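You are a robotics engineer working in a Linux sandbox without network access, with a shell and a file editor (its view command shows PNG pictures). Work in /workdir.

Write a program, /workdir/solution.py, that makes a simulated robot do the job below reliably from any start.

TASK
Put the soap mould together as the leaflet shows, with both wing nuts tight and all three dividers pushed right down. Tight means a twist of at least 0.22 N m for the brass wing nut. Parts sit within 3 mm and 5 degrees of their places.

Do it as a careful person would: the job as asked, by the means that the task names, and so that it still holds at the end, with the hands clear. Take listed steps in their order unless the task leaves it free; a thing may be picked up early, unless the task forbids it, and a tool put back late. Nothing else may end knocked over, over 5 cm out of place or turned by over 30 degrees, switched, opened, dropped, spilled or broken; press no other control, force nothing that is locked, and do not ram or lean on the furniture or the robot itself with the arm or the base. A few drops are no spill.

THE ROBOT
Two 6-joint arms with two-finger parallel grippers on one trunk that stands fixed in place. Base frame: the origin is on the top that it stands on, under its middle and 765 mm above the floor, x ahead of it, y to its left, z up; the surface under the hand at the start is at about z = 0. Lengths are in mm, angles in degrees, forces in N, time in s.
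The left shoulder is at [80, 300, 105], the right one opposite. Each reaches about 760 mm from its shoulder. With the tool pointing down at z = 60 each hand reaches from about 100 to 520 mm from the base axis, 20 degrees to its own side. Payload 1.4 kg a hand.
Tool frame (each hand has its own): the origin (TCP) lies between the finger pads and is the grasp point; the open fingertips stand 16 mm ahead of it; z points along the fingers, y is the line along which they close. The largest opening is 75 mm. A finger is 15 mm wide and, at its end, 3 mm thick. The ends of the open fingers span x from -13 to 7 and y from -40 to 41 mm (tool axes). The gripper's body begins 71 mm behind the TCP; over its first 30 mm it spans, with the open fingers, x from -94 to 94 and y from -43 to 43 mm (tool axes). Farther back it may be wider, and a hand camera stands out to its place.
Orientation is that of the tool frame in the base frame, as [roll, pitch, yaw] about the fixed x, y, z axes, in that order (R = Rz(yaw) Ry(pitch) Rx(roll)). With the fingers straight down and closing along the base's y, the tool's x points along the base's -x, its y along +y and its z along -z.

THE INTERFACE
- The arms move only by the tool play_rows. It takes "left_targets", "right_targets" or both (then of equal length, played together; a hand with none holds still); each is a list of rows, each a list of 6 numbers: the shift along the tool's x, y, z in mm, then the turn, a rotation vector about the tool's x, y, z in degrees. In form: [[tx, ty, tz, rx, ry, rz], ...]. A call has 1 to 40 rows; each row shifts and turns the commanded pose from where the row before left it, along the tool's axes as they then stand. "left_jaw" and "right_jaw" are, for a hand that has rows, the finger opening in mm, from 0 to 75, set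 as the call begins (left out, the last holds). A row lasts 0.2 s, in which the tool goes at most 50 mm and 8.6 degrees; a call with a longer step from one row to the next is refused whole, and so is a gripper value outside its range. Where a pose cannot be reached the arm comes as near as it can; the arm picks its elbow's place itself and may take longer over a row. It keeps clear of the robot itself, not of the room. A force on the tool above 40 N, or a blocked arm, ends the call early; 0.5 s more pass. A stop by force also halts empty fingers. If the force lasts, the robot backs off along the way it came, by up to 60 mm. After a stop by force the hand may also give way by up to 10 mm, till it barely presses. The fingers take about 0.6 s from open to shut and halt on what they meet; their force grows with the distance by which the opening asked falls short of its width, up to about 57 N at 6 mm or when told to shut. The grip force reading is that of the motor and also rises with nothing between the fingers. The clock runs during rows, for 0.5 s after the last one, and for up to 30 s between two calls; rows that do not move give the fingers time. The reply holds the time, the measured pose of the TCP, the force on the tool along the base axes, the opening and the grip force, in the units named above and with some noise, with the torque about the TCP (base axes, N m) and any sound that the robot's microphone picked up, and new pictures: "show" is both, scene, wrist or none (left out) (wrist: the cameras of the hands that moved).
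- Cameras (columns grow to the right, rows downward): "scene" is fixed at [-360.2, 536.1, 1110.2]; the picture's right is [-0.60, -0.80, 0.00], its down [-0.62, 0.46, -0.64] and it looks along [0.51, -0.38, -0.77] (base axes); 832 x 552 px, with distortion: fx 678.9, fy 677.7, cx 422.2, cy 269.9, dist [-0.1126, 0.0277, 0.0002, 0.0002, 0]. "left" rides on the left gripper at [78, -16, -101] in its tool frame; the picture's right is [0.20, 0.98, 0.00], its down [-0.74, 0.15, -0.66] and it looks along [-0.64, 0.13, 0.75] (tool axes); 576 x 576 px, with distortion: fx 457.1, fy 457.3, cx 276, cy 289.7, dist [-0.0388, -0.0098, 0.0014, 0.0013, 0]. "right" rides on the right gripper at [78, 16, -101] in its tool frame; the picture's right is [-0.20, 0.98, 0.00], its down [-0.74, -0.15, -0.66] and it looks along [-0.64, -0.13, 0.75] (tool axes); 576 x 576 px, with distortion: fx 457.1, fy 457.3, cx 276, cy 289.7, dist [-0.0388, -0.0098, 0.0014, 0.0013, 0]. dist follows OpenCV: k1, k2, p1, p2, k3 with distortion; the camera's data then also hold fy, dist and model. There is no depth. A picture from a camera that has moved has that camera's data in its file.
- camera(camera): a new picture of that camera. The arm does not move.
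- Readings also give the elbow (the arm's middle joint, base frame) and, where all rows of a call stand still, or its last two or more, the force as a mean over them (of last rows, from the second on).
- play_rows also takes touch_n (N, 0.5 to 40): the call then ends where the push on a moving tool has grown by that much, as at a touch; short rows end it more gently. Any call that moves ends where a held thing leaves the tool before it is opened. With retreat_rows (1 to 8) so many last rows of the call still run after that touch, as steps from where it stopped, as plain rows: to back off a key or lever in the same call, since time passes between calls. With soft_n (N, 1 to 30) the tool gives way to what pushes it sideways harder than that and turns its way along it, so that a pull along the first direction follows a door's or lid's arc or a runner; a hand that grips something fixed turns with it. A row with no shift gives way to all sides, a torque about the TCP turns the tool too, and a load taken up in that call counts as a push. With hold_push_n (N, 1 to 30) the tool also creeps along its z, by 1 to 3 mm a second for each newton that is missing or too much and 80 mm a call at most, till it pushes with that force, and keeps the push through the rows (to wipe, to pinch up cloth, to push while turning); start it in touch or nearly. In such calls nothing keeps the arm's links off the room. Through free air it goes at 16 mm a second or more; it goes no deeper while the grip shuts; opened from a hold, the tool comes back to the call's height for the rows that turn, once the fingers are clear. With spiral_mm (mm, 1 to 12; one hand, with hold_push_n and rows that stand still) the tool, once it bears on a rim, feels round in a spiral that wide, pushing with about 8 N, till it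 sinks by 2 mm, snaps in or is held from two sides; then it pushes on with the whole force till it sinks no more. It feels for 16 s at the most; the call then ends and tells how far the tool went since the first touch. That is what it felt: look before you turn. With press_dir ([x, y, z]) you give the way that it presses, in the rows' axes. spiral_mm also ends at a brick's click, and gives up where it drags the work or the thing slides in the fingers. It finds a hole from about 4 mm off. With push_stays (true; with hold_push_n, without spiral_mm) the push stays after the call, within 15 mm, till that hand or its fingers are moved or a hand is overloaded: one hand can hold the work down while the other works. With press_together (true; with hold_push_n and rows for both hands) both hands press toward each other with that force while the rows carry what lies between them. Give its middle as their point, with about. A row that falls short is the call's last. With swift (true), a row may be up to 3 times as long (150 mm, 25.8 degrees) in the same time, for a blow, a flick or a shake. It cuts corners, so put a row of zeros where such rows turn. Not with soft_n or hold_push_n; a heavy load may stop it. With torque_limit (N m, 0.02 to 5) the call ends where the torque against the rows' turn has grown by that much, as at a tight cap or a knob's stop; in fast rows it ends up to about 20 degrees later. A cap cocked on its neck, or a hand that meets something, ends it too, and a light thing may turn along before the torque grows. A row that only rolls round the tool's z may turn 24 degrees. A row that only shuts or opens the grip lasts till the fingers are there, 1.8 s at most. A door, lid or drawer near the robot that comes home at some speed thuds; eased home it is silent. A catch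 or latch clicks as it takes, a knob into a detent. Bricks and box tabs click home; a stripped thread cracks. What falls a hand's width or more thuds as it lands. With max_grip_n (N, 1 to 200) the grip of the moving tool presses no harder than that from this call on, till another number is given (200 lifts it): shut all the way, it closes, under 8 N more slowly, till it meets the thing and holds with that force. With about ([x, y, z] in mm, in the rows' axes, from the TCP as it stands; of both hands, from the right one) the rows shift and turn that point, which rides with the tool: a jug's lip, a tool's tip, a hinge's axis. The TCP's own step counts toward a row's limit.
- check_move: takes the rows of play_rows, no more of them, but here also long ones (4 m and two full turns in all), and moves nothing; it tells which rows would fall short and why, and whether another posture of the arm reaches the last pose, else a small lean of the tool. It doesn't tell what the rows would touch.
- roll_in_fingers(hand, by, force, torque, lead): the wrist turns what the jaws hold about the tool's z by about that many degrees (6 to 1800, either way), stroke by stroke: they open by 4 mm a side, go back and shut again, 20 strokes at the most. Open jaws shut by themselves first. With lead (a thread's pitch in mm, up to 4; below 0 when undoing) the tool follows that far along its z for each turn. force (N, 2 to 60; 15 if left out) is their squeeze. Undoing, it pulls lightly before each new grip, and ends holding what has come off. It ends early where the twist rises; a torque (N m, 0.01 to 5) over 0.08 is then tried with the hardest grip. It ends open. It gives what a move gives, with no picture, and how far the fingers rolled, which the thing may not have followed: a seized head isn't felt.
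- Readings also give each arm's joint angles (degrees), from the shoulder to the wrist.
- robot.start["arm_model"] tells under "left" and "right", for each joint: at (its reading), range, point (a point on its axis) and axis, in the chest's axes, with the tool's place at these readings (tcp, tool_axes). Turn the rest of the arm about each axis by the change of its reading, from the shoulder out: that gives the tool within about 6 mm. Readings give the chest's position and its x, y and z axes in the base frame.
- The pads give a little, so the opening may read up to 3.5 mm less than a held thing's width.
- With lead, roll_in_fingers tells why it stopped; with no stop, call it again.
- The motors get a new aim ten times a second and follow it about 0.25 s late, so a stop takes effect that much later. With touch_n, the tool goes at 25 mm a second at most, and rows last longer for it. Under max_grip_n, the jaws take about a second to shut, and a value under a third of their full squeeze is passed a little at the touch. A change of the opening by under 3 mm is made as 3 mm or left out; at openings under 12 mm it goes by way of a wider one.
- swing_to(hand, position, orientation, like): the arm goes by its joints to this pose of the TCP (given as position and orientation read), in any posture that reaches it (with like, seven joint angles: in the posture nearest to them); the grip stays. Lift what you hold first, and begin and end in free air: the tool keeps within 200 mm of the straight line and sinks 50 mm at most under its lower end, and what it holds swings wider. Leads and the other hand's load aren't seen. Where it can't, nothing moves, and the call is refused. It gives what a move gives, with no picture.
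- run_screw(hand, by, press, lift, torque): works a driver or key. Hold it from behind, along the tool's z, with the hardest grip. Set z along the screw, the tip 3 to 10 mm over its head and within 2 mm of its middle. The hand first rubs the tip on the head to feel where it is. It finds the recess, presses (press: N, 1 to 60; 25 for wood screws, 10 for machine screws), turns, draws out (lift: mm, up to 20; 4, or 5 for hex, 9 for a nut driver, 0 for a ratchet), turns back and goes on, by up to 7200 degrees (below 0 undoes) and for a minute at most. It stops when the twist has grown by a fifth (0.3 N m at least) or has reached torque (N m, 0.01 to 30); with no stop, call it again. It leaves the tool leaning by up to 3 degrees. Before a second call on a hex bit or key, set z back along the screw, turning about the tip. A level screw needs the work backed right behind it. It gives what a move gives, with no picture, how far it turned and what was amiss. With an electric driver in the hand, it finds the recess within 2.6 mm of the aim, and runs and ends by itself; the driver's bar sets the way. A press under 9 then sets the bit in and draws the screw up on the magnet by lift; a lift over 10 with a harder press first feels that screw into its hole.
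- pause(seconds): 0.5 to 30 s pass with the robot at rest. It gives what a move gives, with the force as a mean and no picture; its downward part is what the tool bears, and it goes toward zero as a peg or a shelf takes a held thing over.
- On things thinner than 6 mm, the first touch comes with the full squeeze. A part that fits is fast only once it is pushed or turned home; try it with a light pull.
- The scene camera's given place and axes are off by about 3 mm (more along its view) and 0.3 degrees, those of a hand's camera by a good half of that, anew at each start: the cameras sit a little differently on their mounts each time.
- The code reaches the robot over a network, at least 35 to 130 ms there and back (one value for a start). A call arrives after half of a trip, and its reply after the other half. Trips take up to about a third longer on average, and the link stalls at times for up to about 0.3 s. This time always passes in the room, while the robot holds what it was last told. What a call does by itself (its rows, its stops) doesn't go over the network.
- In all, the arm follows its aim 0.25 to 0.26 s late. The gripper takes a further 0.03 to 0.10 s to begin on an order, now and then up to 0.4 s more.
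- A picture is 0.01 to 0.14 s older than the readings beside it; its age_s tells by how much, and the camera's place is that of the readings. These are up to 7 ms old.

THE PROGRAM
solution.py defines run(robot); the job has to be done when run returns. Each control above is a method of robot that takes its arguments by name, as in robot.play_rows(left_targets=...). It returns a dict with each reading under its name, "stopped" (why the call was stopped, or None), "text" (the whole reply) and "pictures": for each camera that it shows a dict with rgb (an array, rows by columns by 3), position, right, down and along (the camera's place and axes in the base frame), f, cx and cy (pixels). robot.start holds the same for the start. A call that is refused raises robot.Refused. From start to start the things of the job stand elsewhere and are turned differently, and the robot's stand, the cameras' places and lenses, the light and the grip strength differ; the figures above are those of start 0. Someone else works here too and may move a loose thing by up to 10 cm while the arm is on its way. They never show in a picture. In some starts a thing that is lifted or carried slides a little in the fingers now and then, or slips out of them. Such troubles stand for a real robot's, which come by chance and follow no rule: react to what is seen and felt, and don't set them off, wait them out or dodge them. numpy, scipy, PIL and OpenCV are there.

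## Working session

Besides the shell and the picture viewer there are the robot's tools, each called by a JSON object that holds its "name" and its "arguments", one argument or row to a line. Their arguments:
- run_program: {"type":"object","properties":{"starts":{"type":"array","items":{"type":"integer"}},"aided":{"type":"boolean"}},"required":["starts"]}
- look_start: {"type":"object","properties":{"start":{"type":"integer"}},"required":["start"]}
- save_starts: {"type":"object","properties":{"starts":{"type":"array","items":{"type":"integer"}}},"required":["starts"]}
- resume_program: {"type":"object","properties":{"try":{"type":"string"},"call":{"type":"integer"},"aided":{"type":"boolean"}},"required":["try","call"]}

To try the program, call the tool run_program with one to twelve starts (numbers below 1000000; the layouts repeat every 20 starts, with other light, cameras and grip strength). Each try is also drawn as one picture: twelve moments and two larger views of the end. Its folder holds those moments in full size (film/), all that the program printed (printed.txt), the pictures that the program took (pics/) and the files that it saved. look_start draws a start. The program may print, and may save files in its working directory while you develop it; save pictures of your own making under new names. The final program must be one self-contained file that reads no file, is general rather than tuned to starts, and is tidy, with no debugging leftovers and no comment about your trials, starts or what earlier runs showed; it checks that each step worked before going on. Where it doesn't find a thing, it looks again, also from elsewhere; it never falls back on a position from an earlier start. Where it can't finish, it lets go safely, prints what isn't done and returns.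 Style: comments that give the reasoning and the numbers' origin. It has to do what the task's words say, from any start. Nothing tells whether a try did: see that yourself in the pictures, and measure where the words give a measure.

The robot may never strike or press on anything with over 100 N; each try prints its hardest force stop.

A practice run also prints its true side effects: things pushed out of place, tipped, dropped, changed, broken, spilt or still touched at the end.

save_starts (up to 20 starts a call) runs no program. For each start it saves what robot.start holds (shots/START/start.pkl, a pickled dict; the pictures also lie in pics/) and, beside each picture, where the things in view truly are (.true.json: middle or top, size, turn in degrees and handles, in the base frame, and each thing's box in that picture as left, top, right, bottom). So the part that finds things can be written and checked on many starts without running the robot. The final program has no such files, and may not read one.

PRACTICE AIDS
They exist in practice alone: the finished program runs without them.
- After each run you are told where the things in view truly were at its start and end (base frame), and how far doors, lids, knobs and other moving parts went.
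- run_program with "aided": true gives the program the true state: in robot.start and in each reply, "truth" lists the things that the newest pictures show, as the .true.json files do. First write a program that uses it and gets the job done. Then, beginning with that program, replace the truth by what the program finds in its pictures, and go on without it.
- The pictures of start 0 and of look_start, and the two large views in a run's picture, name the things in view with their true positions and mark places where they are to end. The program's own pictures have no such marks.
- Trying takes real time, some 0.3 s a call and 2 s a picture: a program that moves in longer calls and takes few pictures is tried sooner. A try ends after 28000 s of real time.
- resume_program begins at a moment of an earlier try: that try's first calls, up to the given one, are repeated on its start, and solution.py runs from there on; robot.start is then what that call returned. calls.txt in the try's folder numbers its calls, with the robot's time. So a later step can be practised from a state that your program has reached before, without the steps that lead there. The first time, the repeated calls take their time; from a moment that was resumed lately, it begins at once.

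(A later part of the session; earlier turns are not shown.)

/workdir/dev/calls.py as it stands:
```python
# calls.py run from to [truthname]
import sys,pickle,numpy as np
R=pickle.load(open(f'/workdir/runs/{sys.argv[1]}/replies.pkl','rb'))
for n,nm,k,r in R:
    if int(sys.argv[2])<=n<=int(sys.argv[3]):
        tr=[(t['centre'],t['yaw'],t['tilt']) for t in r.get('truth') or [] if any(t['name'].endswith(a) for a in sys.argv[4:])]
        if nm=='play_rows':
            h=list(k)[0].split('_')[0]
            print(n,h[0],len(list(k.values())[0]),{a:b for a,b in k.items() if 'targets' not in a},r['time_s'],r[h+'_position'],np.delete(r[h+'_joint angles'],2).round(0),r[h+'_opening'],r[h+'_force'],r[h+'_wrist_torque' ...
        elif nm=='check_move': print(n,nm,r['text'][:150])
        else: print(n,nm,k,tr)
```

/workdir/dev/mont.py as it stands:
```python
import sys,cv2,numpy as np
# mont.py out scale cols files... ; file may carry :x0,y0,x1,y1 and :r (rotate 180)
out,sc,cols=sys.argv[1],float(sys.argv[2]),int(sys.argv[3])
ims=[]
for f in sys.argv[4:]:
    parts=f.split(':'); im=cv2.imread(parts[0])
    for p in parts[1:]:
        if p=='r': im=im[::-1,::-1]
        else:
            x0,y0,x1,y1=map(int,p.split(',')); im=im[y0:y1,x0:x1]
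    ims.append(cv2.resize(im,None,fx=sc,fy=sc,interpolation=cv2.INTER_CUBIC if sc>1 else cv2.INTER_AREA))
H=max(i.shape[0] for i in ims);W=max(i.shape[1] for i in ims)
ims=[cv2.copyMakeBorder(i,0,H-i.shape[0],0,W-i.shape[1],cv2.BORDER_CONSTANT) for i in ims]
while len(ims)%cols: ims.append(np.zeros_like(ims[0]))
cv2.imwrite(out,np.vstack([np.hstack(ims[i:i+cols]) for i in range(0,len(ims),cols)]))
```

```bash
cd /workdir && python3 dev/calls.py 027_start18 486 670 "divider" | grep camera | cut -c1-220; grep "TROUBLE\|held\|carry\|seated\|measured\|press " runs/027_start18/log.txt | cut -c1-140 | awk '$1>=598' | head -40; ls runs/027_start18/o05[2-9]* runs/027_start18/o060*
```

```text
490 camera {'camera': 'left'} [([233.0, -272.0, 42.0], -7.0, 0), ([357.0, -287.0, 42.0], -7.0, 0), ([306.0, 77.0, 62.0], -97.0, 2)]
491 camera {'camera': 'right'} [([233.0, -272.0, 42.0], -7.0, 0), ([357.0, -287.0, 42.0], -7.0, 0), ([306.0, 77.0, 62.0], -97.0, 2)]
501 camera {'camera': 'left'} [([233.0, -272.0, 42.0], -7.0, 0), ([357.0, -287.0, 42.0], -7.0, 0), ([306.0, 77.0, 62.0], -97.0, 2)]
515 camera {'camera': 'left'} [([233.0, -272.0, 42.0], -7.0, 0), ([357.0, -287.0, 42.0], -7.0, 0), ([307.0, 77.0, 54.0], -96.0, 1)]
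518 camera {'camera': 'right'} [([233.0, -272.0, 42.0], -7.0, 0), ([357.0, -287.0, 42.0], -7.0, 0), ([307.0, 77.0, 54.0], -96.0, 1)]
520 camera {'camera': 'right'} [([233.0, -272.0, 42.0], -7.0, 0), ([357.0, -287.0, 42.0], -7.0, 0), ([307.0, 77.0, 54.0], -96.0, 1)]
524 camera {'camera': 'right'} [([233.0, -272.0, 42.0], -7.0, 0), ([359.0, -286.0, 81.0], -7.0, 0), ([307.0, 77.0, 54.0], -96.0, 1)]
532 camera {'camera': 'right'} [([233.0, -272.0, 42.0], -7.0, 0), ([308.0, 110.0, 134.0], -6.0, 0), ([307.0, 77.0, 54.0], -96.0, 1)]
536 camera {'camera': 'left'} [([233.0, -272.0, 42.0], -7.0, 0), ([308.0, 110.0, 134.0], -6.0, 0), ([307.0, 77.0, 54.0], -96.0, 1)]
551 camera {'camera': 'right'} [([233.0, -272.0, 42.0], -7.0, 0), ([308.0, 108.0, 116.0], -7.0, 4), ([306.0, 77.0, 54.0], -96.0, 1)]
552 camera {'camera': 'left'} [([233.0, -272.0, 42.0], -7.0, 0), ([308.0, 108.0, 116.0], -7.0, 4), ([306.0, 77.0, 54.0], -96.0, 1)]
566 camera {'camera': 'right'} [([233.0, -272.0, 42.0], -7.0, 0), ([308.0, 108.0, 115.0], -6.0, 7), ([306.0, 77.0, 54.0], -97.0, 1)]
567 camera {'camera': 'left'} [([233.0, -272.0, 42.0], -7.0, 0), ([308.0, 108.0, 115.0], -6.0, 7), ([306.0, 77.0, 54.0], -97.0, 1)]
580 camera {'camera': 'right'} [([233.0, -272.0, 42.0], -7.0, 0), ([307.0, 108.0, 111.0], -7.0, 11), ([306.0, 77.0, 54.0], -97.0, 1)]
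581 camera {'camera': 'left'} [([233.0, -272.0, 42.0], -7.0, 0), ([307.0, 108.0, 111.0], -7.0, 11), ([306.0, 77.0, 54.0], -97.0, 1)]
595 camera {'camera': 'right'} [([233.0, -272.0, 42.0], -7.0, 0), ([305.0, 109.0, 108.0], -7.0, 15), ([306.0, 77.0, 54.0], -97.0, 1)]
596 camera {'camera': 'left'} [([233.0, -272.0, 42.0], -7.0, 0), ([305.0, 109.0, 108.0], -7.0, 15), ([306.0, 77.0, 54.0], -97.0, 1)]
605 camera {'camera': 'right'} [([233.0, -272.0, 42.0], -7.0, 0), ([306.0, 110.0, 140.0], -7.0, 16), ([307.0, 77.0, 54.0], -97.0, 1)]
609 camera {'camera': 'left'} [([233.0, -272.0, 42.0], -7.0, 0), ([306.0, 110.0, 140.0], -7.0, 16), ([307.0, 77.0, 54.0], -97.0, 1)]
625 camera {'camera': 'right'} [([233.0, -272.0, 42.0], -7.0, 0), ([306.0, 111.0, 133.0], -7.0, 11), ([306.0, 77.0, 54.0], -96.0, 1)]
626 camera {'camera': 'left'} [([233.0, -272.0, 42.0], -7.0, 0), ([306.0, 111.0, 133.0], -7.0, 11), ([306.0, 77.0, 54.0], -96.0, 1)]
646 camera {'camera': 'right'} [([233.0, -272.0, 42.0], -7.0, 0), ([305.0, 108.0, 109.0], -7.0, 16), ([307.0, 77.0, 54.0], -97.0, 1)]
647 camera {'camera': 'left'} [([233.0, -272.0, 42.0], -7.0, 0), ([305.0, 108.0, 109.0], -7.0, 16), ([307.0, 77.0, 54.0], -97.0, 1)]
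662 camera {'camera': 'right'} [([233.0, -272.0, 42.0], -7.0, 0), ([305.0, 108.0, 106.0], -8.0, 18), ([307.0, 77.0, 54.0], -97.0, 1)]
663 camera {'camera': 'left'} [([233.0, -272.0, 42.0], -7.0, 0), ([305.0, 108.0, 107.0], -8.0, 18), ([307.0, 77.0, 54.0], -97.0, 1)]
598 852s TROUBLE the short doesn't go in
601 856s held 3.71 True False [17.3 -0.1 62.9 1.6 137.0 1.6] [305.7 108.6 20.0 0.1 -0.0 -6.4]
682 937s TROUBLE the short doesn't go in
685 941s held 2.86 True False [18.3 -0.0 64.9 2.5 128.6 1.7] [305.5 109.1 20.0 0.1 -0.0 -6.4]
742 1011s TROUBLE the short doesn't go in
744 1014s held 40.21 False True [14.6 0.3 59.0 1.6 107.3 0.6] [261.6 15.8 180.0 70.8 81.1 16.7]
763 1036s held 21.94 False True [-16.5 0.1 1.6 0.0 -2.0 0.0] [205.9 33.0 247.2 87.8 57.4 -37.2]
764 1036s TROUBLE the right arm finds no free way
764 1036s held 21.94 False True [-16.5 0.1 1.6 0.0 -2.0 0.0] [205.9 33.0 247.2 87.8 57.4 -37.2]
765 1036s TROUBLE the right arm finds no free way
765 1036s held 21.94 False True [-16.5 0.1 1.6 0.0 -2.0 0.0] [205.9 33.0 247.2 87.8 57.4 -37.2]
766 1036s TROUBLE the right arm finds no free way
766 1036s held 21.94 False True [-16.5 0.1 1.6 0.0 -2.0 0.0] [205.9 33.0 247.2 87.8 57.4 -37.2]
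784 1063s held 39.94 False True [-18.6 -0.0 67.5 -174.1 0.3 -45.8] [206.2 33.2 176.5 87.2 56.4 -38.1]
802 1084s held 21.76 False True [-17.7 -0.1 2.9 0.0 -1.0 -0.1] [206.0 33.0 176.9 87.5 57.0 -37.5]
820 1104s held 5.23 True False [-18.7 0.0 68.4 -174.3 0.4 -44.8] [306.2 107.3 19.9 -0.0 -0.0 -6.3]
837 1125s    press 100.16 [1.4 5.1 0.7] 7.00
838 1126s    press 94.78 [1.2 0.8 0.7] 7.00
839 1127s    press 90.20 [1.1 6.4 6.6] 7.00
840 1128s    press 89.19 [-1.4 4.5 10.8] 7.00
841 1129s    press 87.38 [-4.0 2.6 15.2] 7.00
842 1130s    press 86.37 [-7.4 1.2 20.4] 5.53
843 1132s    press 85.46 [-10.0 -1.1 23.5] 4.50
844 1133s    press 82.59 [-12.9 -2.5 25.6] 3.80
845 1134s    press 79.43 [-13.7 -2.3 26.4] 3.53
846 1135s TROUBLE the right arm fell short
851 1141s held 5.62 True False [-18.7 -0.0 68.8 174.4 -0.5 44.6] [305.9 107.7 19.8 -0.0 -0.0 -6.3]
866 1154s    press 96.84 [0.7 -1.7 0.6] 7.00
867 1156s    press 89.97 [-1.0 0.3 0.8] 7.00
868 1157s    press 88.98 [-2.1 3.2 10.7] 7.00
869 1158s    press 87.36 [-4.7 1.3 15.2] 7.00
870 1159s    press 86.05 [-8.4 0.2 19.6] 5.80
871 1160s    press 85.24 [-12.2 -1.0 23.3] 4.57
872 1161s    press 83.55 [-14.4 -2.3 26.9] 3.37
873 1162s    press 81.38 [-14.6 -1.2 25.8] 3.73
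874 1164s TROUBLE the right arm fell short
879 1170s held 39.78 False True [-19.1 -0.1 68.8 172.9 -0.5 50.1] [205.9 33.0 177.1 87.8 57.3 -37.2]
879 1170s TROUBLE the right arm finds no free way
881 1173s held 39.80 False True [-19.1 -0.1 68.8 172.9 -0.5 50.1] [208.6 33.0 178.1 82.9 72.2 -53.8]
901 1194s held 21.54 False True [-17.6 -0.1 4.8 0.0 -1.3 -0.3] [283.5 32.9 245.4 90.5 42.4 -20.6]
runs/027_start18/o0520_right.jpg
runs/027_start18/o0524_right.jpg
runs/027_start18/o0532_right.jpg
runs/027_start18/o0536_left.jpg
runs/027_start18/o0551_right.jpg
runs/027_start18/o0552_left.jpg
runs/027_start18/o0566_right.jpg
runs/027_start18/o0567_left.jpg
runs/027_start18/o0580_right.jpg
runs/027_start18/o0581_left.jpg
runs/027_start18/o0595_right.jpg
runs/027_start18/o0596_left.jpg
runs/027_start18/o0605_right.jpg
runs/027_start18/o0609_left.jpg
```

```bash
cd /workdir && sed -n 95,226p src/30_shapes.py; grep -h "seated" runs/0[12]*/log.txt | awk '{print $NF}' | sort -n | uniq -c
```

```text
        heights = points @ self.planes[:, :3].T + self.planes[:, 3]
        return -np.maximum.reduceat(heights, self.first_plane, -1).min(-1)

    def hides(self, eye, points, slack=0.25):
        """Which points the shape hides from the eye; slack spares those on its surface."""
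        slope = (points - eye) @ self.planes[:, :3].T
        slope[slope == 0] = 1e-9
        t = -(self.planes[:, :3] @ eye + self.planes[:, 3] + slack) / slope
        enter = np.maximum.reduceat(np.where(slope < 0, t, 0), self.first_plane, 1)
        leave = np.minimum.reduceat(np.where(slope > 0, t, 1), self.first_plane, 1)
        return (np.maximum(enter, 0) < np.minimum(leave, 1)).any(1)

    def facing(self, eye):
        """The edge points that can show from there; round surfaces show only their outline."""
        front = np.einsum("nfk,nk->nf", self.normals, eye - self.points) > 0
        return np.flatnonzero(np.where(self.rounded, front[:, 0] != front[:, 1], front.any(1)))


UP = (0.0, 0.0, 1.0)
BASE_TOP, GROOVE_FLOOR, GROOVE_Y = 20.0, 16.0, 51.2
STUD_X, STUD_TOP = 122.3, 92.0
NOTCH_X, SLOT_X = 99.2, 31.1
WALL_TOP = 76.0                 # of the sides and ends, once in the mould
BOARD_TOP = 8.0
WING_TIP = (22.7, 15.7)         # radius and height of a wing's outermost point
NUT_BITES, PITCH = 7.3, 1.25    # a nut slides down the stud to that far over the lug; the thread is M8
NUT_LYING = 117.0               # the tilt at which a nut rests on its boss and both wings


def base_shape():
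    """It is 280 x 170, but its rounded edges show 0.4 mm further in."""
    length, width = 139.6, 84.6
    groove, upper = both(6.35, GROOVE_Y), (GROOVE_FLOOR, BASE_TOP)
    pieces = [box(both(length), both(width), (0.5, GROOVE_FLOOR)), box(both(length), both(groove[0]), upper)]
    for s in (-1, 1):
        pieces += [box(both(length), (s * groove[1], s * width), upper), rod(s * STUD_X, 0, 3.9, (BASE_TOP, STUD_TOP - 1))]
        pieces += [box((t * 120.9, t * length), (s * groove[0], s * groove[1]), upper) for t in (-1, 1)]
    return Shape(pieces)


def end_shape():
    """The lug lies toward -y, the two ribs toward +y."""
    lug = box(both(14.75), (-37, -6), (44, 56))
    ribs = [box((s * 2.45, s * 7.45), (6, 10), (0, 54)) for s in (-1, 1)]
    plate = comb(150, 12, 56, both(GROOVE_Y), 12.8, (0, 29))
    return Shape(plate + [lug] + ribs, [(circle(0, NOTCH_X - STUD_X, 56, 4.7, 12), UP)])


def nut_shape():
    """z is the thread's axis and the wings lie along x."""
    wing = ((7.9, 4), (19.5, 8.5), WING_TIP, (20, 22.5), (12, 21.8), (7.9, 13))
    wings = [np.array([(s * r, y, z) for r, z in wing for y in both(2.25)]) for s in (-1, 1)]
    bore = [(circle(0, 0, 11, 4.3, 12), UP), (circle(0, 0, 0, 4.3, 12), (0, 0, -1))]
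    return Shape([rod(0, 0, 8.8, (0, 11))] + wings, bore, step=1.5, colour="brass")


def board_shape(racks):
    """A felt board with racks, each two rails: (x, y, length, gap)."""
    rails = [box(both(length / 2, x), (y + s * gap / 2, y + s * (gap / 2 + 6.2)), (BOARD_TOP, 23))
             for x, y, length, gap in racks for s in (-1, 1)]
    felt = np.array([(132.2 * x, 102.2 * y, BOARD_TOP) for x, y in ((1, 1), (-1, 1), (-1, -1), (1, -1), (1, 1))])
    shape = Shape([box(both(140), both(110), (0, BOARD_TOP))] + rails, [(felt, UP)])
    shape.colours[(np.abs(shape.skin) < felt[0] + 0.01).all(1)] = COLOURS.index("felt")
    return shape


def leaflet_shape():
    """A panel that leans back; it is cut into strips so that a map of heights shows the slope."""
    zs = np.linspace(0, 265, 12)
    return Shape([np.array([(x, y, z) for z in pair for x in both(210) for y in both(2, 94 - 0.575 * z)])
                  for pair in zip(zs, zs[1:])], step=8.0, colour="white")


# Where the parts stand on their boards.
LEFT_RACKS = {"side": [(0, 0), (0, 70)], "long": [(0, -70)]}
RIGHT_RACKS = {"end": [(40, 75), (40, 5)], "short": [(-60, -78), (65, -78)]}

SHAPES = {
    "base": base_shape(),
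    "side": Shape(comb(240, 12, 60, both(NOTCH_X), 13, (32, 60))),
    "end": end_shape(),
    "long": Shape(comb(185, 4, 68, both(SLOT_X), 4.7, (34, 68)), colour="white"),
    "short": Shape(comb(88.5, 4, 68, [0], 4.8, (0, 34)), colour="blue"),
    "nut": nut_shape(),
    "left board": board_shape([(x, y, 140, 12.3) for x, y in LEFT_RACKS["side"]]
                              + [(x, y, 120, 4.3) for x, y in LEFT_RACKS["long"]]),
    "right board": board_shape([(x + d, y, 15.6, 12.7) for x, y in RIGHT_RACKS["end"] for d in both(28.2)]
                               + [(x, y, 70, 4.5) for x, y in RIGHT_RACKS["short"]]),
    "leaflet": leaflet_shape(),
}

# The tilts about its length at which a part can come to rest: standing, lying, and leaning on something.
# The other things only stand.
RESTS = {"side": [(0, 180), (90,), (45, 70, 110, 135)],
         "end": [(0, 180), (55, -90), (-50, 90, -130)],
         "long": [(0,), (90,), (30, 60, 120, 150)],
         "short": [(0,), (90,), (30, 60, 120, 150)],
         "nut": [(0, 180), (65, 90, NUT_LYING)]}

# The robot's own outline. A finger (that on +y, its pad at y = 0) has at each
# z its back x, the y of its inner face and the y of its outer face.
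FINGER_FRONT = 4.4
FINGER_TIP = 17.0
FINGER_PROFILE = ((FINGER_TIP, -6, 0.3, 1.8), (15, -9, 0.3, 3.5), (1, -21.4, 0.4, 6.2), (-9, -30.6, 1.1, 8),
                  (-19, -39.7, 1.7, 12), (-34, -53.6, 2.7, 18.4), (-50, -70, 3, 24), (-71, -94, 3, 29))
FINGER = [np.array([(x, y, z) for z, back, *ys in pair for x in (back, FINGER_FRONT) for y in ys])
          for pair in zip(FINGER_PROFILE, FINGER_PROFILE[1:])]
PALM = [box((-94, 8), both(45), (-92, -66)), rod(-44, 0, 31, (-200, -92), 8)]
MAST = [rod(0, 0, 45, (0, 100), 12), np.vstack([circle(0, 0, 75, 26), circle(-162, 0, 545, 26)]),
        box((-190, -65), both(55), (540, 715))]
FOOT_PLATES = [box(both(36, 60), both(104, 300 * side), (0, 20)) for side in (-1, 1)]


def hand_pieces(opening):
    return [(p + (0, opening / 2, 0)) * (1, s, 1) for p in FINGER for s in (-1, 1)] + PALM


def camera_pieces(side):
    """The camera's case behind its lens, and the bracket that carries it."""
    return [box((65, 105), both(22, -16 * side), (-132, -88)), box((-15, 70), both(18), (-135, -112))]


def arm_balls(frames):
    """Centres and radii of balls that cover the arm from its foot to the wrist, whose motor stands out."""
    def point(link, *xyz):
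        return apply(frames[link], np.array([xyz], float))[..., 0, :]

    links = ((point(0, 0, 0, 0), point(1, 0, 0, 0), 3, 48), (point(1, 0, 0, 0), point(2, 0, 0, 0), 8, 42),
             (point(2, FOREARM[0], 0, 0), point(3, 0, 0, 0), 8, 38), (point(3, 0, 0, 0), point(4, 0, 0, 0), 2, 45),
             (point(3, -66, 0, 70), point(4, 0, 0, 0), 1, 46))
    centres = [a + (b - a) * t for a, b, count, _ in links for t in np.linspace(0, 1, count)]
    return np.stack(centres, -2), np.array([r for _, _, count, r in links for _ in range(count)], float)
    141 0
     11 1
      3 2
      1 3
      2 5
      1 7
      2 8
      1 9
      2 10
      2 12
```

```bash
cd /workdir && python3 dev/mont.py v/a.png 1 3 runs/027_start18/o0532_right.jpg runs/027_start18/o0536_left.jpg runs/027_start18/o0552_left.jpg runs/027_start18/o0551_right.jpg runs/027_start18/o0581_left.jpg runs/027_start18/o0609_left.jpg
```

```text
(no output)
```

View /workdir/v/a.png

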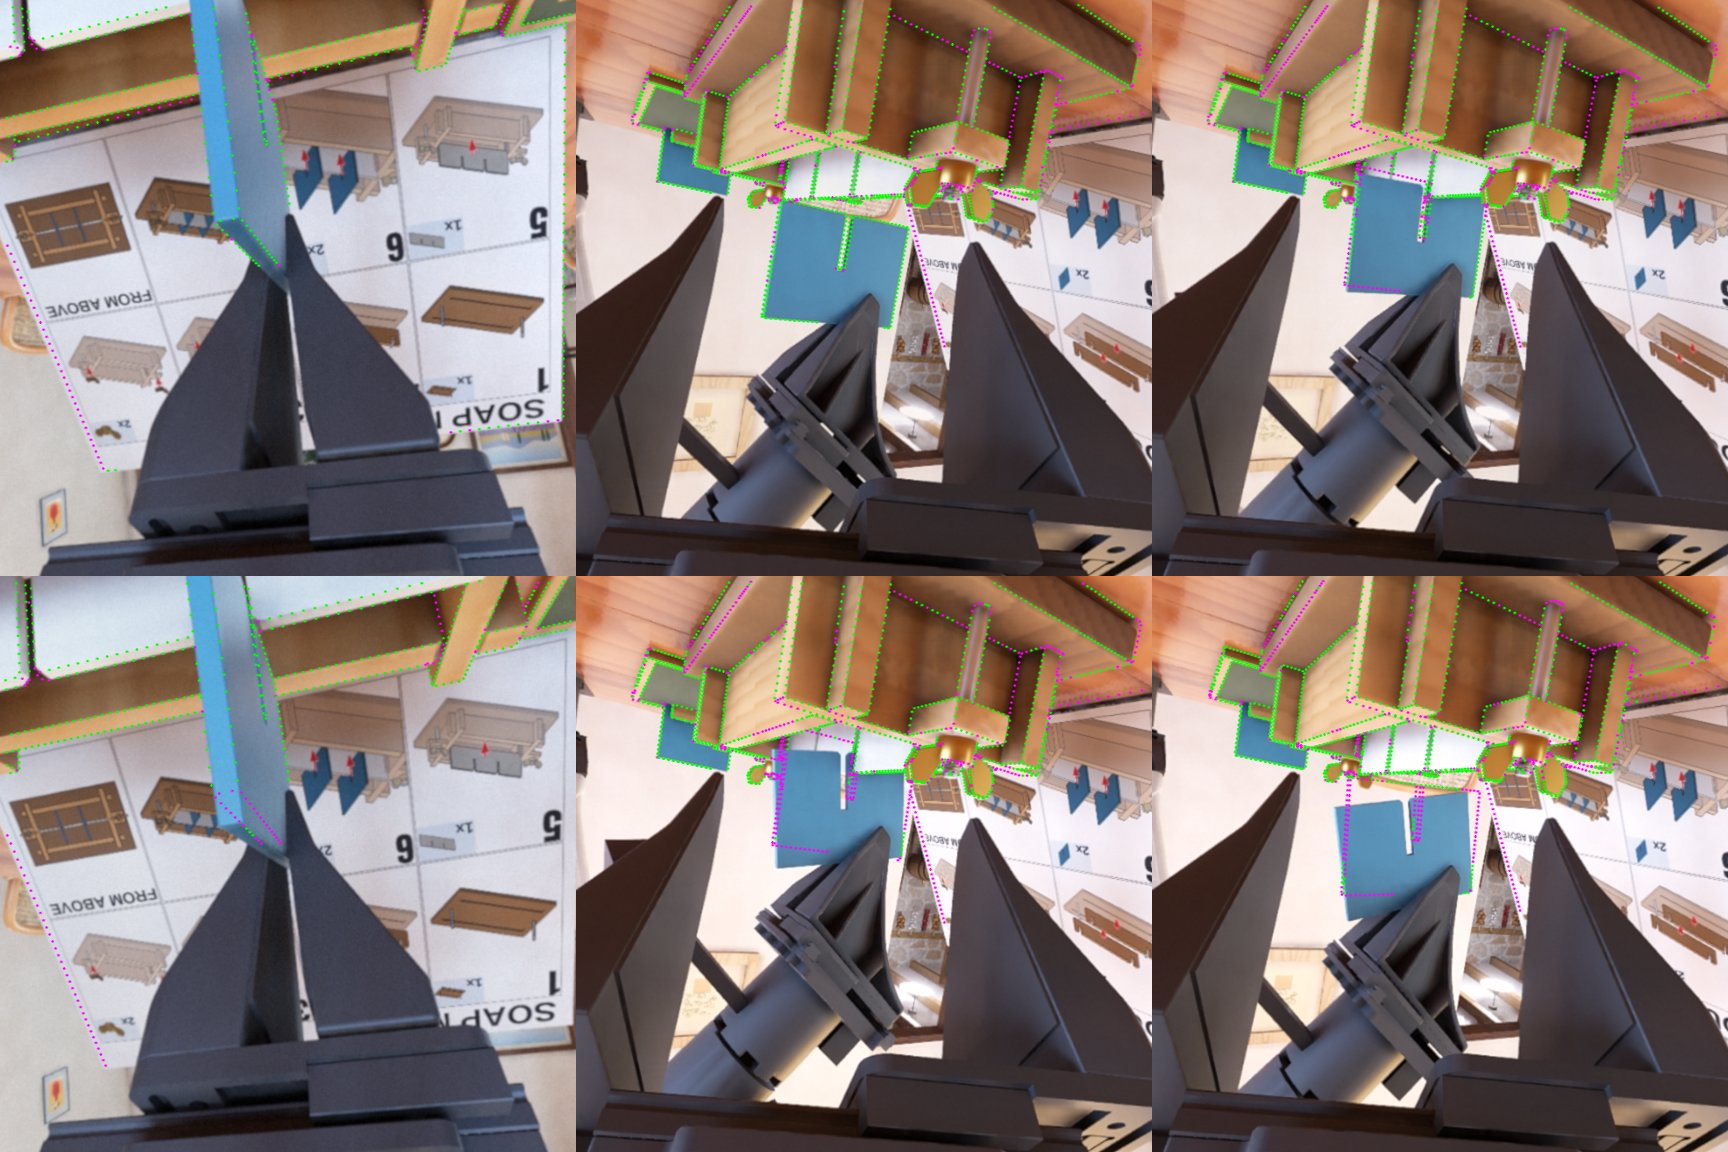

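```bash
cd /workdir && cat src/50_world.py; grep -n "class Frame" -A95 src/40_vision.py
```

```text
class Limb:
    """Where an arm and its camera truly are, as far as the estimate knows."""

    def __init__(self, estimate, name, start):
        self.estimate, self.name, self.side = estimate, name, 1 if name == "left" else -1
        self.joints = Joints(estimate, self.side)
        self.hand = Frame(estimate, self.joints, sigma=sigmas(0.7, 0.7, 1.0, 1.0))
        self.tool = Frame(estimate, self.hand, sigma=self.UNEXPLAINED)
        self.note(start)
        picture = start["pictures"][name]
        self.lens = Lens(picture)
        self.camera = Frame(estimate, self.tool, inverse(self.read) @ camera_pose(picture), sigmas(1.7, 1.7, 0.25, 0.25))
        self.q_seen = self.joints.q

    # What the joints' terms leave unexplained; it changes smoothly with the posture.
    UNEXPLAINED = sigmas(0.8, 0.8, 0.25, 0.25)

    def note(self, reply):
        """Takes in the readings of a reply."""
        self.read = shift(*reply[self.name + "_position"])
        self.read[:3, :3] = Rotation.from_euler("xyz", reply[self.name + "_orientation"], degrees=True).as_matrix()
        q = solve_joints(self.side, self.read)
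        self.joints.q = q if np.isfinite(q).all() else np.delete(reply[self.name + "_joint angles"], 2)
        self.opening = reply[self.name + "_opening"]
        self.force = np.array(reply.get(self.name + "_mean force", reply[self.name + "_force"]))
        self.torque = np.array(reply[self.name + "_wrist_torque"])

    def age(self):
        """Lets go of the unexplained part, the more the farther the joints went since the last picture."""
        keep = 0.98 * np.exp(-0.5 * (norm(self.joints.q - self.q_seen) / 40) ** 2)
        self.estimate.forget(self.tool.slots, keep)
        self.tool.loosen(self.UNEXPLAINED * np.sqrt(1 - keep ** 2))
        self.q_seen = self.joints.q

    def frames(self, q):
        """The true frames of the links, and last the tool's, at these readings."""
        stand = self.joints.parent.pose()
        frames = [stand @ F for F in chain(self.side, self.joints.true(np.asarray(q)))]
        return frames[:-1] + [frames[-1] @ self.hand.relative() @ self.tool.relative()]

    def solve(self, T):
        """The joint readings at which the tool truly is at T."""
        wanted = inverse(self.joints.parent.pose()) @ T @ inverse(self.hand.relative() @ self.tool.relative())
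        q = true = solve_joints(self.side, wanted)
        for _ in range(3):
            q = true - (self.joints.true(q) - q)
        return q


def robot_outline(limb, other, camera, tool=None, opening=None):
    """The pieces and balls of both arms, in the axes of a camera (limb's own, or the scene's)."""
    back = inverse(camera)
    pieces, balls = [apply(back, p) for p in MAST], []
    for arm in (limb, other):
        mine = arm is limb and tool is not None
        T = back @ (tool if mine else arm.tool.pose())
        pieces += [apply(T, p) for p in hand_pieces(opening if mine else arm.opening)]
        if not mine:
            pieces += [apply(T, p) for p in camera_pieces(arm.side)]
            centres, radii = arm_balls(arm.frames(arm.joints.q))
            balls += zip(apply(back, centres), radii)
    return pieces, balls


class World:
    """The robot and the things of the job, kept up to date from pictures."""

    ENOUGH = 8.0        # weight of edges in view, about three long ones, below which a body isn't judged
    FITS = 0.38         # share of matching edges: between a right fit's and a wrong one's

    def __init__(self, start):
        self.estimate = e = Estimate()
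        self.limbs = {name: Limb(e, name, start) for name in ("left", "right")}
        # The brief's 3 mm and 0.3 degrees.
        self.overview = Frame(e, None, camera_pose(start["pictures"]["scene"]), sigmas(3, 4, 0.3, 0.3))
        self.bodies = [Body(e, kind) for kind in ("base", "left board", "right board", "leaflet", "side", "side",
                                                  "end", "end", "long", "short", "short", "nut", "nut")]
        self.base, self.left_board, self.right_board, self.leaflet = self.bodies[:4]
        for board, racks in ((self.left_board, LEFT_RACKS), (self.right_board, RIGHT_RACKS)):
            for kind, places in racks.items():
                for part, (x, y) in zip(self.of(kind), places):
                    part.place(board, shift(x, y, BOARD_TOP), (3, 0.3, 0.1, 0.7, 0.1, 0.3))
        self.find_mounts(start)

    def find_mounts(self, start):
        """The hand cameras sit a little differently each time; the fingers' outlines tell how."""
        fingers = Body(self.estimate, "nut")
        for name, limb in self.limbs.items():
            fingers.shape = Shape(hand_pieces(limb.opening)[:10], step=1.5)
            fingers.place(limb.tool, shift(), sigmas(0.2, 0.2, 0.05, 0.05))
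            view = View(start["pictures"][name], limb.camera)
            view.block([])
            fit = Fit(self.estimate, view, [fingers], [fingers])
            fit.search([fingers])
            fit.polish()
            fit.commit()

    def of(self, kind):
        return [b for b in self.bodies if b.kind == kind]

    def known(self):
        return [b for b in self.bodies if b.known]

    def view(self, name, picture, scale=1.0):
        limb = self.limbs.get(name)
        view = View(picture, limb.camera if limb else self.overview, scale)
        if limb:
            other = self.limbs["right" if name == "left" else "left"]
            view.block(*robot_outline(limb, other, view.camera.pose(), limb.tool.pose(), limb.opening))
        else:
            view.block(*robot_outline(*self.limbs.values(), view.camera.pose()))
        return view

    def see(self, view, watch=()):
        """Corrects the estimate by a picture, and returns the verdict on each body.

        The watched bodies are searched for one by one. A body that doesn't fit has no say.
        """
        for limb in self.limbs.values():
            limb.age()
        for body in self.known():
            body.loosen(sigmas(0.1, 0.05, 0.015, 0.03))     # so that no fit is ever final
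        bodies = [b for b in self.known() if b is not self.leaflet or view.camera is self.overview]
        for healing in (False, True):
            fit = Fit(self.estimate, view, bodies, self.known())
            fit.search(bodies)
            fit.search(bodies, 600)
            for body in watch:
                fit.search([b for b in bodies if b.rides_on(body)], 1200)
            fit.polish()
            verdict = fit.verdict()
            # What stands free and fits badly in plain view may have been nudged: doubt it, and fit again.
            # Not so a nut, which may have rolled or dropped a step as well.
            nudged = [b for b, (shown, share) in verdict.items()
                      if b.parent is None and b.kind != "nut" and shown > 4 * self.ENOUGH and share < self.FITS + 0.1]
            if healing or not nudged or view.camera is self.overview:
                break
            fit.undo()
            for body in nudged:
                body.loosen(sigmas(4, 0.3, 0.1, 1.5))
            watch = list(watch) + nudged
        for body, (shown, share) in verdict.items():
            if shown > self.ENOUGH * (1 if body in watch else 3):
                # What stands on a body bears witness for it.
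                weights, shares = np.transpose([v for b, v in verdict.items() if b.rides_on(body)])
                body.suspect = max(share, np.average(shares, weights=weights) - 0.1) < self.FITS - 0.05
        # A glimpse of a vaguely known body matches too easily to be believed.
        fit.bodies = [b for b, (shown, share) in verdict.items()
                      if share >= self.FITS and shown > (3 if b.doubt() < 2 or b in watch else 4 * self.ENOUGH)]
        if sum(verdict[b][0] for b in fit.bodies) < self.ENOUGH:
            fit.undo()
            return {b: (shown, min(share, CHANCE)) for b, (shown, share) in verdict.items()}
        fit.move(0)
        fit.polish((SHARP,) * 3)
        fit.commit()
        return verdict

    def sinking(self, body):
        """How deep a body reaches into the table or a known thing; negative if it floats."""
        points = apply(body.pose(), np.vstack([body.shape.points, body.shape.skin]))
        return max([-points[:, 2].min()] + [b.shape.depth(apply(inverse(b.pose()), points)).max()
                                            for b in self.known() if not b.rides_on(body)])


class Still:
    """A camera as it stood when it took a picture."""

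    def __init__(self, camera):
        self.stood = camera.pose()

    def pose(self):
        return self.stood

    def motion(self):
        return np.zeros((6, Estimate.SIZE))


class Hunt:
    """Finds a body, with what rides on it, whose pose isn't known.

    In one picture, wood grain and parallel edges can pass for a part; in two from different sides they don't.
    """

    def __init__(self, world, body):
        self.world, self.body = world, body
        self.group = [b for b in world.bodies if b.rides_on(body)]
        self.others = [b for b in world.known() if b not in self.group]
        self.views, self.poses = [], []

    def guess(self, view, turns, places, spacing, count):
        """The most promising distinct poses among all turns (poses) shifted to all places (n x 3).

        For speed, the outline and the colours of each turn are moved about as they are.
        """
        camera, middle, scores = view.camera.pose(), places.mean(0), []
        moves = ((places - middle) @ camera[:3, :3]).astype(np.float32)[:, None]
        for T in turns:
            self.body.place(None, shift(*middle) @ T, np.zeros(6))
            c = Contour(view, camera, self.group, self.group, anywhere=True)
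            i = np.arange(len(c.points))[::len(c.points) // 110 + 1]
            points = c.points[i].astype(np.float32) + moves
            pixels = view.project(points)
            found = view.shows(pixels, points[..., 2]) * (agreement(*view.match(pixels, c.bins[i]), 2.0) - CHANCE)
            skin, colours = (a[::len(a) // 110 + 1] for a in skin_in_sight(camera, self.group, self.group))
            scores.append(found @ c.weights[i] / max(c.weights[i].sum(), 1e-9)
                          + 0.7 * view.colour_match(skin.astype(np.float32) + moves, colours).mean(1))
        order = np.argsort(-np.ravel(scores))[:3000]
        poses, chosen = shift(*places[order % len(places)].T) @ turns[order // len(places)], []
        corners = self.body.shape.corners[::5]
        while len(poses) and len(chosen) < count:
            chosen.append(poses[0])
            poses = poses[norm(apply(poses, corners) - apply(poses[0], corners), axis=-1).max(1) > spacing]
        return chosen

    def fit(self, view):
        """Fits the body alone to a picture. Returns a score, the weight of edges in view, and whether it fits."""
        estimate, body, screens = self.world.estimate, self.body, self.group + self.others
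        own = np.zeros_like(estimate.spread)
        own[body.slots, body.slots] = estimate.spread[body.slots, body.slots]
        fit = Fit(estimate, view, self.group, screens, own)
        fit.search(self.group, 300)
        fit.polish()
        estimate.spread[body.slots, body.slots] = fit.spread()[body.slots, body.slots]
        body.loosen(sigmas(1.2, 1.2, 0.5, 0.5))     # by that much the cameras of two pictures may disagree
        shown, share = np.transpose(list(fit.verdict().values()))
        shown, share = shown.sum(), shown @ share / max(shown.sum(), 1e-9)
        match = view.colour_match(*skin_in_sight(view.camera.pose(), self.group, screens))
        colour = match.sum() / max(np.count_nonzero(match), 1)
        return (shown * (share - World.FITS + 0.7 * colour) - 0.25 * fit.z @ fit.z, shown,
                share > World.FITS + 0.05 and colour > -0.2)

    def choose(self, view, poses, sigma):
        """Leaves the body at that pose which, fitted to one picture, does best. Returns whether it fits."""
        results = []
        for T in poses:
            self.body.place(None, T, sigma)
            results.append((*self.fit(view), self.body.pose()))
        _, shown, fits, T = max(results, key=lambda result: result[0])
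        self.body.place(None, T, sigma)
        return fits and shown > World.ENOUGH

    def brass_spots(self, view):
        """Middles of the brass patches that no known nut explains, taken to lie 15 mm up."""
        camera, height = view.camera.pose(), 15.0
        mask = ((view.classes()[COLOURS.index("brass")] > 0) & np.isinf(view.blocked)).astype(np.uint8)
        for body in self.others:
            points = apply(inverse(camera) @ body.pose(), body.shape.corners)
            if body.kind == "nut" and points[:, 2].min() > 20:
                outline = cv2.convexHull(view.project(points).astype(np.int32))
                cv2.fillConvexPoly(mask, outline, 0)
                cv2.polylines(mask, [outline], True, 0, 7)
        # Glints split a patch, so pieces within about 10 mm are joined.
        pixel = (camera[2, 3] - height) / view.focal[0] * 1.2
        size = int(10 / pixel) | 1
        count, labels = cv2.connectedComponents(cv2.dilate(mask, np.ones((size, size), np.uint8)))
        found = []
        for k in range(1, count):
            v, u = np.nonzero(mask * (labels == k))
            ray = camera[:3, :3] @ np.r_[((u.mean(), v.mean()) - view.centre) / view.focal, 1]
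            depth = (height - camera[2, 3]) / min(ray[2], -1e-3)
            found.append((len(u) * (depth / view.focal[0]) ** 2, camera[:3, 3] + depth * ray))
        # A nut shows 200 to 700 mm^2, of which glints and shade may take most.
        return [place for area, place in found if 40 < area < 1600 and -50 < place[0] < 560 and abs(place[1]) < 620]

    def resting_guesses(self, view, near):
        """Poses in which the body may rest: a nut at the brass patches, all else as far off as it can have got."""
        shape, nut = self.body.shape, self.body.kind == "nut"
        centres, offsets = [near], np.arange(-120, 121, 6.0)
        if nut:
            spots = sorted(self.brass_spots(view), key=lambda spot: norm(spot - near))
            centres, offsets = spots[:1] + centres * bool(not spots or norm(spots[0] - near) > 12), offsets[14:27] / 2.4
        ground = Terrain(self.others)
        ground.widened[0] = cv2.medianBlur(ground.heights.clip(0, 255).astype(np.uint8), 31)
        x, y = grid(offsets, offsets)
        poses = []
        for centre, tilts in itertools.product(centres, RESTS.get(self.body.kind, [[0]])):
            yaw, tilt = grid(np.arange(0, 360, min(8 / shape.radius / RAD, 15)), tilts)
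            turns = turn(Z, yaw) @ turn(X, tilt) @ shift(*-shape.middle)
            turns = shift(z=-apply(turns, shape.corners)[..., 2].min(1)) @ turns
            places = np.c_[centre[0] + x, centre[1] + y, 0 * x][np.hypot(x, y) < 1.1 * offsets[-1]]
            places[:, 2] = ground.under(places)
            poses += self.guess(view, turns, places, 6 if nut else 12, 6)
        return poses

    def frozen(self, name, picture, scale):
        """A view in which the edges of known things don't count, with those edges and how well each shows."""
        view = self.world.view(name, picture, scale)
        view.camera = Still(view.camera)
        c = Contour(view, view.camera.pose(), self.others, self.others)
        if self.body.kind != "nut":
            for pixel in c.pixels:
                cv2.circle(view.blocked, tuple(map(int, pixel + 0.5)), 2, 0.0, -1)
        return view, c.points, c.weights * (agreement(*view.match(c.pixels, c.bins), 1.5) - World.FITS)

    def add(self, name, picture, near):
        """Takes in one more picture and leaves the body at the likeliest pose.

        Returns how many more pictures bear that pose out than speak against it.
        """
        body, results = self.body, []
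        # The guesses lie some 3 pixels apart in the coarse picture.
        coarse = self.frozen(name, picture, 1.0 if name == "scene" else 0.6 if body.kind == "nut" else 0.36)[0]
        self.views.insert(0, self.frozen(name, picture, 1.0 if name == "scene" else 0.75))
        angle = min(4 / body.shape.radius / RAD, 9)
        for T in self.poses + self.resting_guesses(coarse, near):
            body.place(None, T, sigmas(3, 4, 1.5 * angle, angle) if body.kind in RESTS else sigmas(6, 0.3, 0.05, 2.5))
            if body.kind in RESTS:
                body.loosen((0, 0, 0, 9, 0, 0), T @ shift(*body.shape.middle))
            self.fit(coarse)
            total, votes = 0.0, 0
            for view, edges, showing in self.views:
                score, shown, fits = self.fit(view)
                # Known edges that it would hide must not show.
                total += score - showing.sum() + showing[Screen(view.camera.pose(), self.group).visible(edges)].sum()
                votes += (shown > World.ENOUGH) * (1 if fits else -1)
            amiss = max(abs(self.world.sinking(body)) - 4, 0)
            results.append((total - amiss, votes * (amiss < 4), body.pose()))
        results.sort(key=lambda result: -result[0])
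        # Turned over, a part differs only by its notches, which the next picture may show better.
        centre = shift(*body.shape.middle)
        self.poses = [T for _, _, T in results[:5]]
        self.poses += [self.poses[0] @ centre @ turn(axis, 180) @ inverse(centre) for axis in (X, Y) if body.kind in RESTS]
        body.place(None, self.poses[0], sigmas(2, 1.5, angle / 2, angle / 2) if body.kind in RESTS else sigmas(3, 0.3, 0.05, 1))
        dev("  find?", body.kind, near, body.middle(), tilt_of(body.pose()), results[0][1], np.array([r[0] for r in results[:5]]))  # dev
        return int(results[0][1])
149:class Frame:
150-    """A pose: that of the parent frame, then a given one, then an estimated correction."""
151-
152-    def __init__(self, estimate, parent=None, local=None, sigma=(0,) * 6):
153-        self.estimate, self.slots = estimate, estimate.allot(6)
154-        self.place(parent, shift() if local is None else local, sigma)
155-
156-    def place(self, parent, local, sigma, pivot=None):
157-        self.parent, self.local = parent, local
158-        self.estimate.forget(self.slots)
159-        self.loosen(sigma, pivot)
160-
161-    def loosen(self, sigma, pivot=None):
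162-        """Adds doubt, given about a frame in the parent (else in the parent's axes, about this origin)."""
163-        A = adjoint(inverse(self.local) @ (shift(*self.local[:3, 3]) if pivot is None else pivot)) * sigma
164-        self.estimate.spread[self.slots, self.slots] += A @ A.T
165-
166-    def relative(self):
167-        return self.local @ to_pose(self.estimate.mean[self.slots])
168-
169-    def pose(self):
170-        return self.parent.pose() @ self.relative() if self.parent else self.relative()
171-
172-    def motion(self):
173-        """6 x SIZE: how this frame moves, in the outer axes, with each entry of the estimate."""
174-        M = self.parent.motion() if self.parent else np.zeros((6, Estimate.SIZE))
175-        M[:, self.slots] += adjoint(self.pose())
176-        return M
177-
178-    def rides_on(self, other):
179-        return self is other or (self.parent is not None and self.parent.rides_on(other))
180-
181-
182-class Joints(Frame):
183-    """An arm's hand, from its joint readings plus each joint's offset, scale error and sag."""
184-
185-    def __init__(self, estimate, side):
186-        self.estimate, self.side, self.q = estimate, side, None
187-        self.parent = Frame(estimate, sigma=sigmas(3, 3, 0.5, 0.5))
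188-        self.slots = estimate.allot(18)
189-        # The brief gives 2 to 6 degrees at the hand; fixed offsets make most of that.
190-        estimate.spread[self.slots, self.slots] = np.diag([2.2 ** 2] * 6 + [0.8 ** 2] * 12)
191-
192-    @staticmethod
193-    def terms(q):
194-        """6 x 18 for each posture: what each entry of the estimate adds to each joint."""
195-        T = np.zeros(q.shape + (18,))
196-        six = np.arange(6)
197-        T[..., six, six] = 1
198-        T[..., six, six + 6] = (q - (30, 10, 90, 80, 90, 0)) / 90
199-        # Each link's weight bends the joints before it, by the sine of its lean.
200-        leans = np.sin((np.cumsum(q[..., 1:4], -1) - (0, 14, 0)) * RAD)
201-        T[..., [1, 1, 2, 1, 2, 3], six + 12] = leans[..., [0, 1, 1, 2, 2, 2]]
202-        return T
203-
204-    def true(self, q):
205-        return q + self.terms(q) @ self.estimate.mean[self.slots]
206-
207-    def relative(self):
208-        return chain(self.side, self.true(self.q))[-1]
209-
210-    def motion(self):
211-        M = self.parent.motion()
212-        turns = joint_motions(self.side, chain(self.side, self.true(self.q)))
213-        M[:, self.slots] += adjoint(self.parent.pose()) @ turns @ self.terms(self.q)
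214-        return M
215-
216-
217-class Body(Frame):
218-    def __init__(self, estimate, kind, shape=None):
219-        super().__init__(estimate)
220-        self.kind, self.shape = kind, shape or SHAPES[kind]
221-        self.known = False      # whether its pose is known well enough to look for its edges
222-        self.suspect = False    # whether a picture showed its place plainly, and it wasn't there
223-        self.seat = None        # the number of the place in the mould where it stands
224-        self.home = False       # whether it is also pressed or screwed right down there
225-        self.fast = False       # whether a thread or another part holds it on the base
226-
227-    def middle(self):
228-        return apply(self.pose(), self.shape.middle[None])[0]
229-
230-    def doubt(self):
231-        """In mm: how well its place is known if all else were known exactly."""
232-        spread, own = self.estimate.spread, np.zeros(Estimate.SIZE, bool)
233-        own[self.slots] = True
234-        link = spread[own][:, ~own]
235-        left = spread[own][:, own] - link @ np.linalg.solve(spread[~own][:, ~own] + 1e-6 * np.eye((~own).sum()), link.T)
236-        return np.sqrt(np.diag(left)[:3].max().clip(0))
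237-
238-
239-class Screen:
240-    """Bodies as things that hide others from a camera."""
241-
242-    def __init__(self, camera, bodies):
243-        poses = [inverse(camera) @ b.pose() for b in bodies]
244-        self.items = [(b.shape, inverse(T), apply(T, b.shape.middle[None])[0]) for b, T in zip(bodies, poses)]
```

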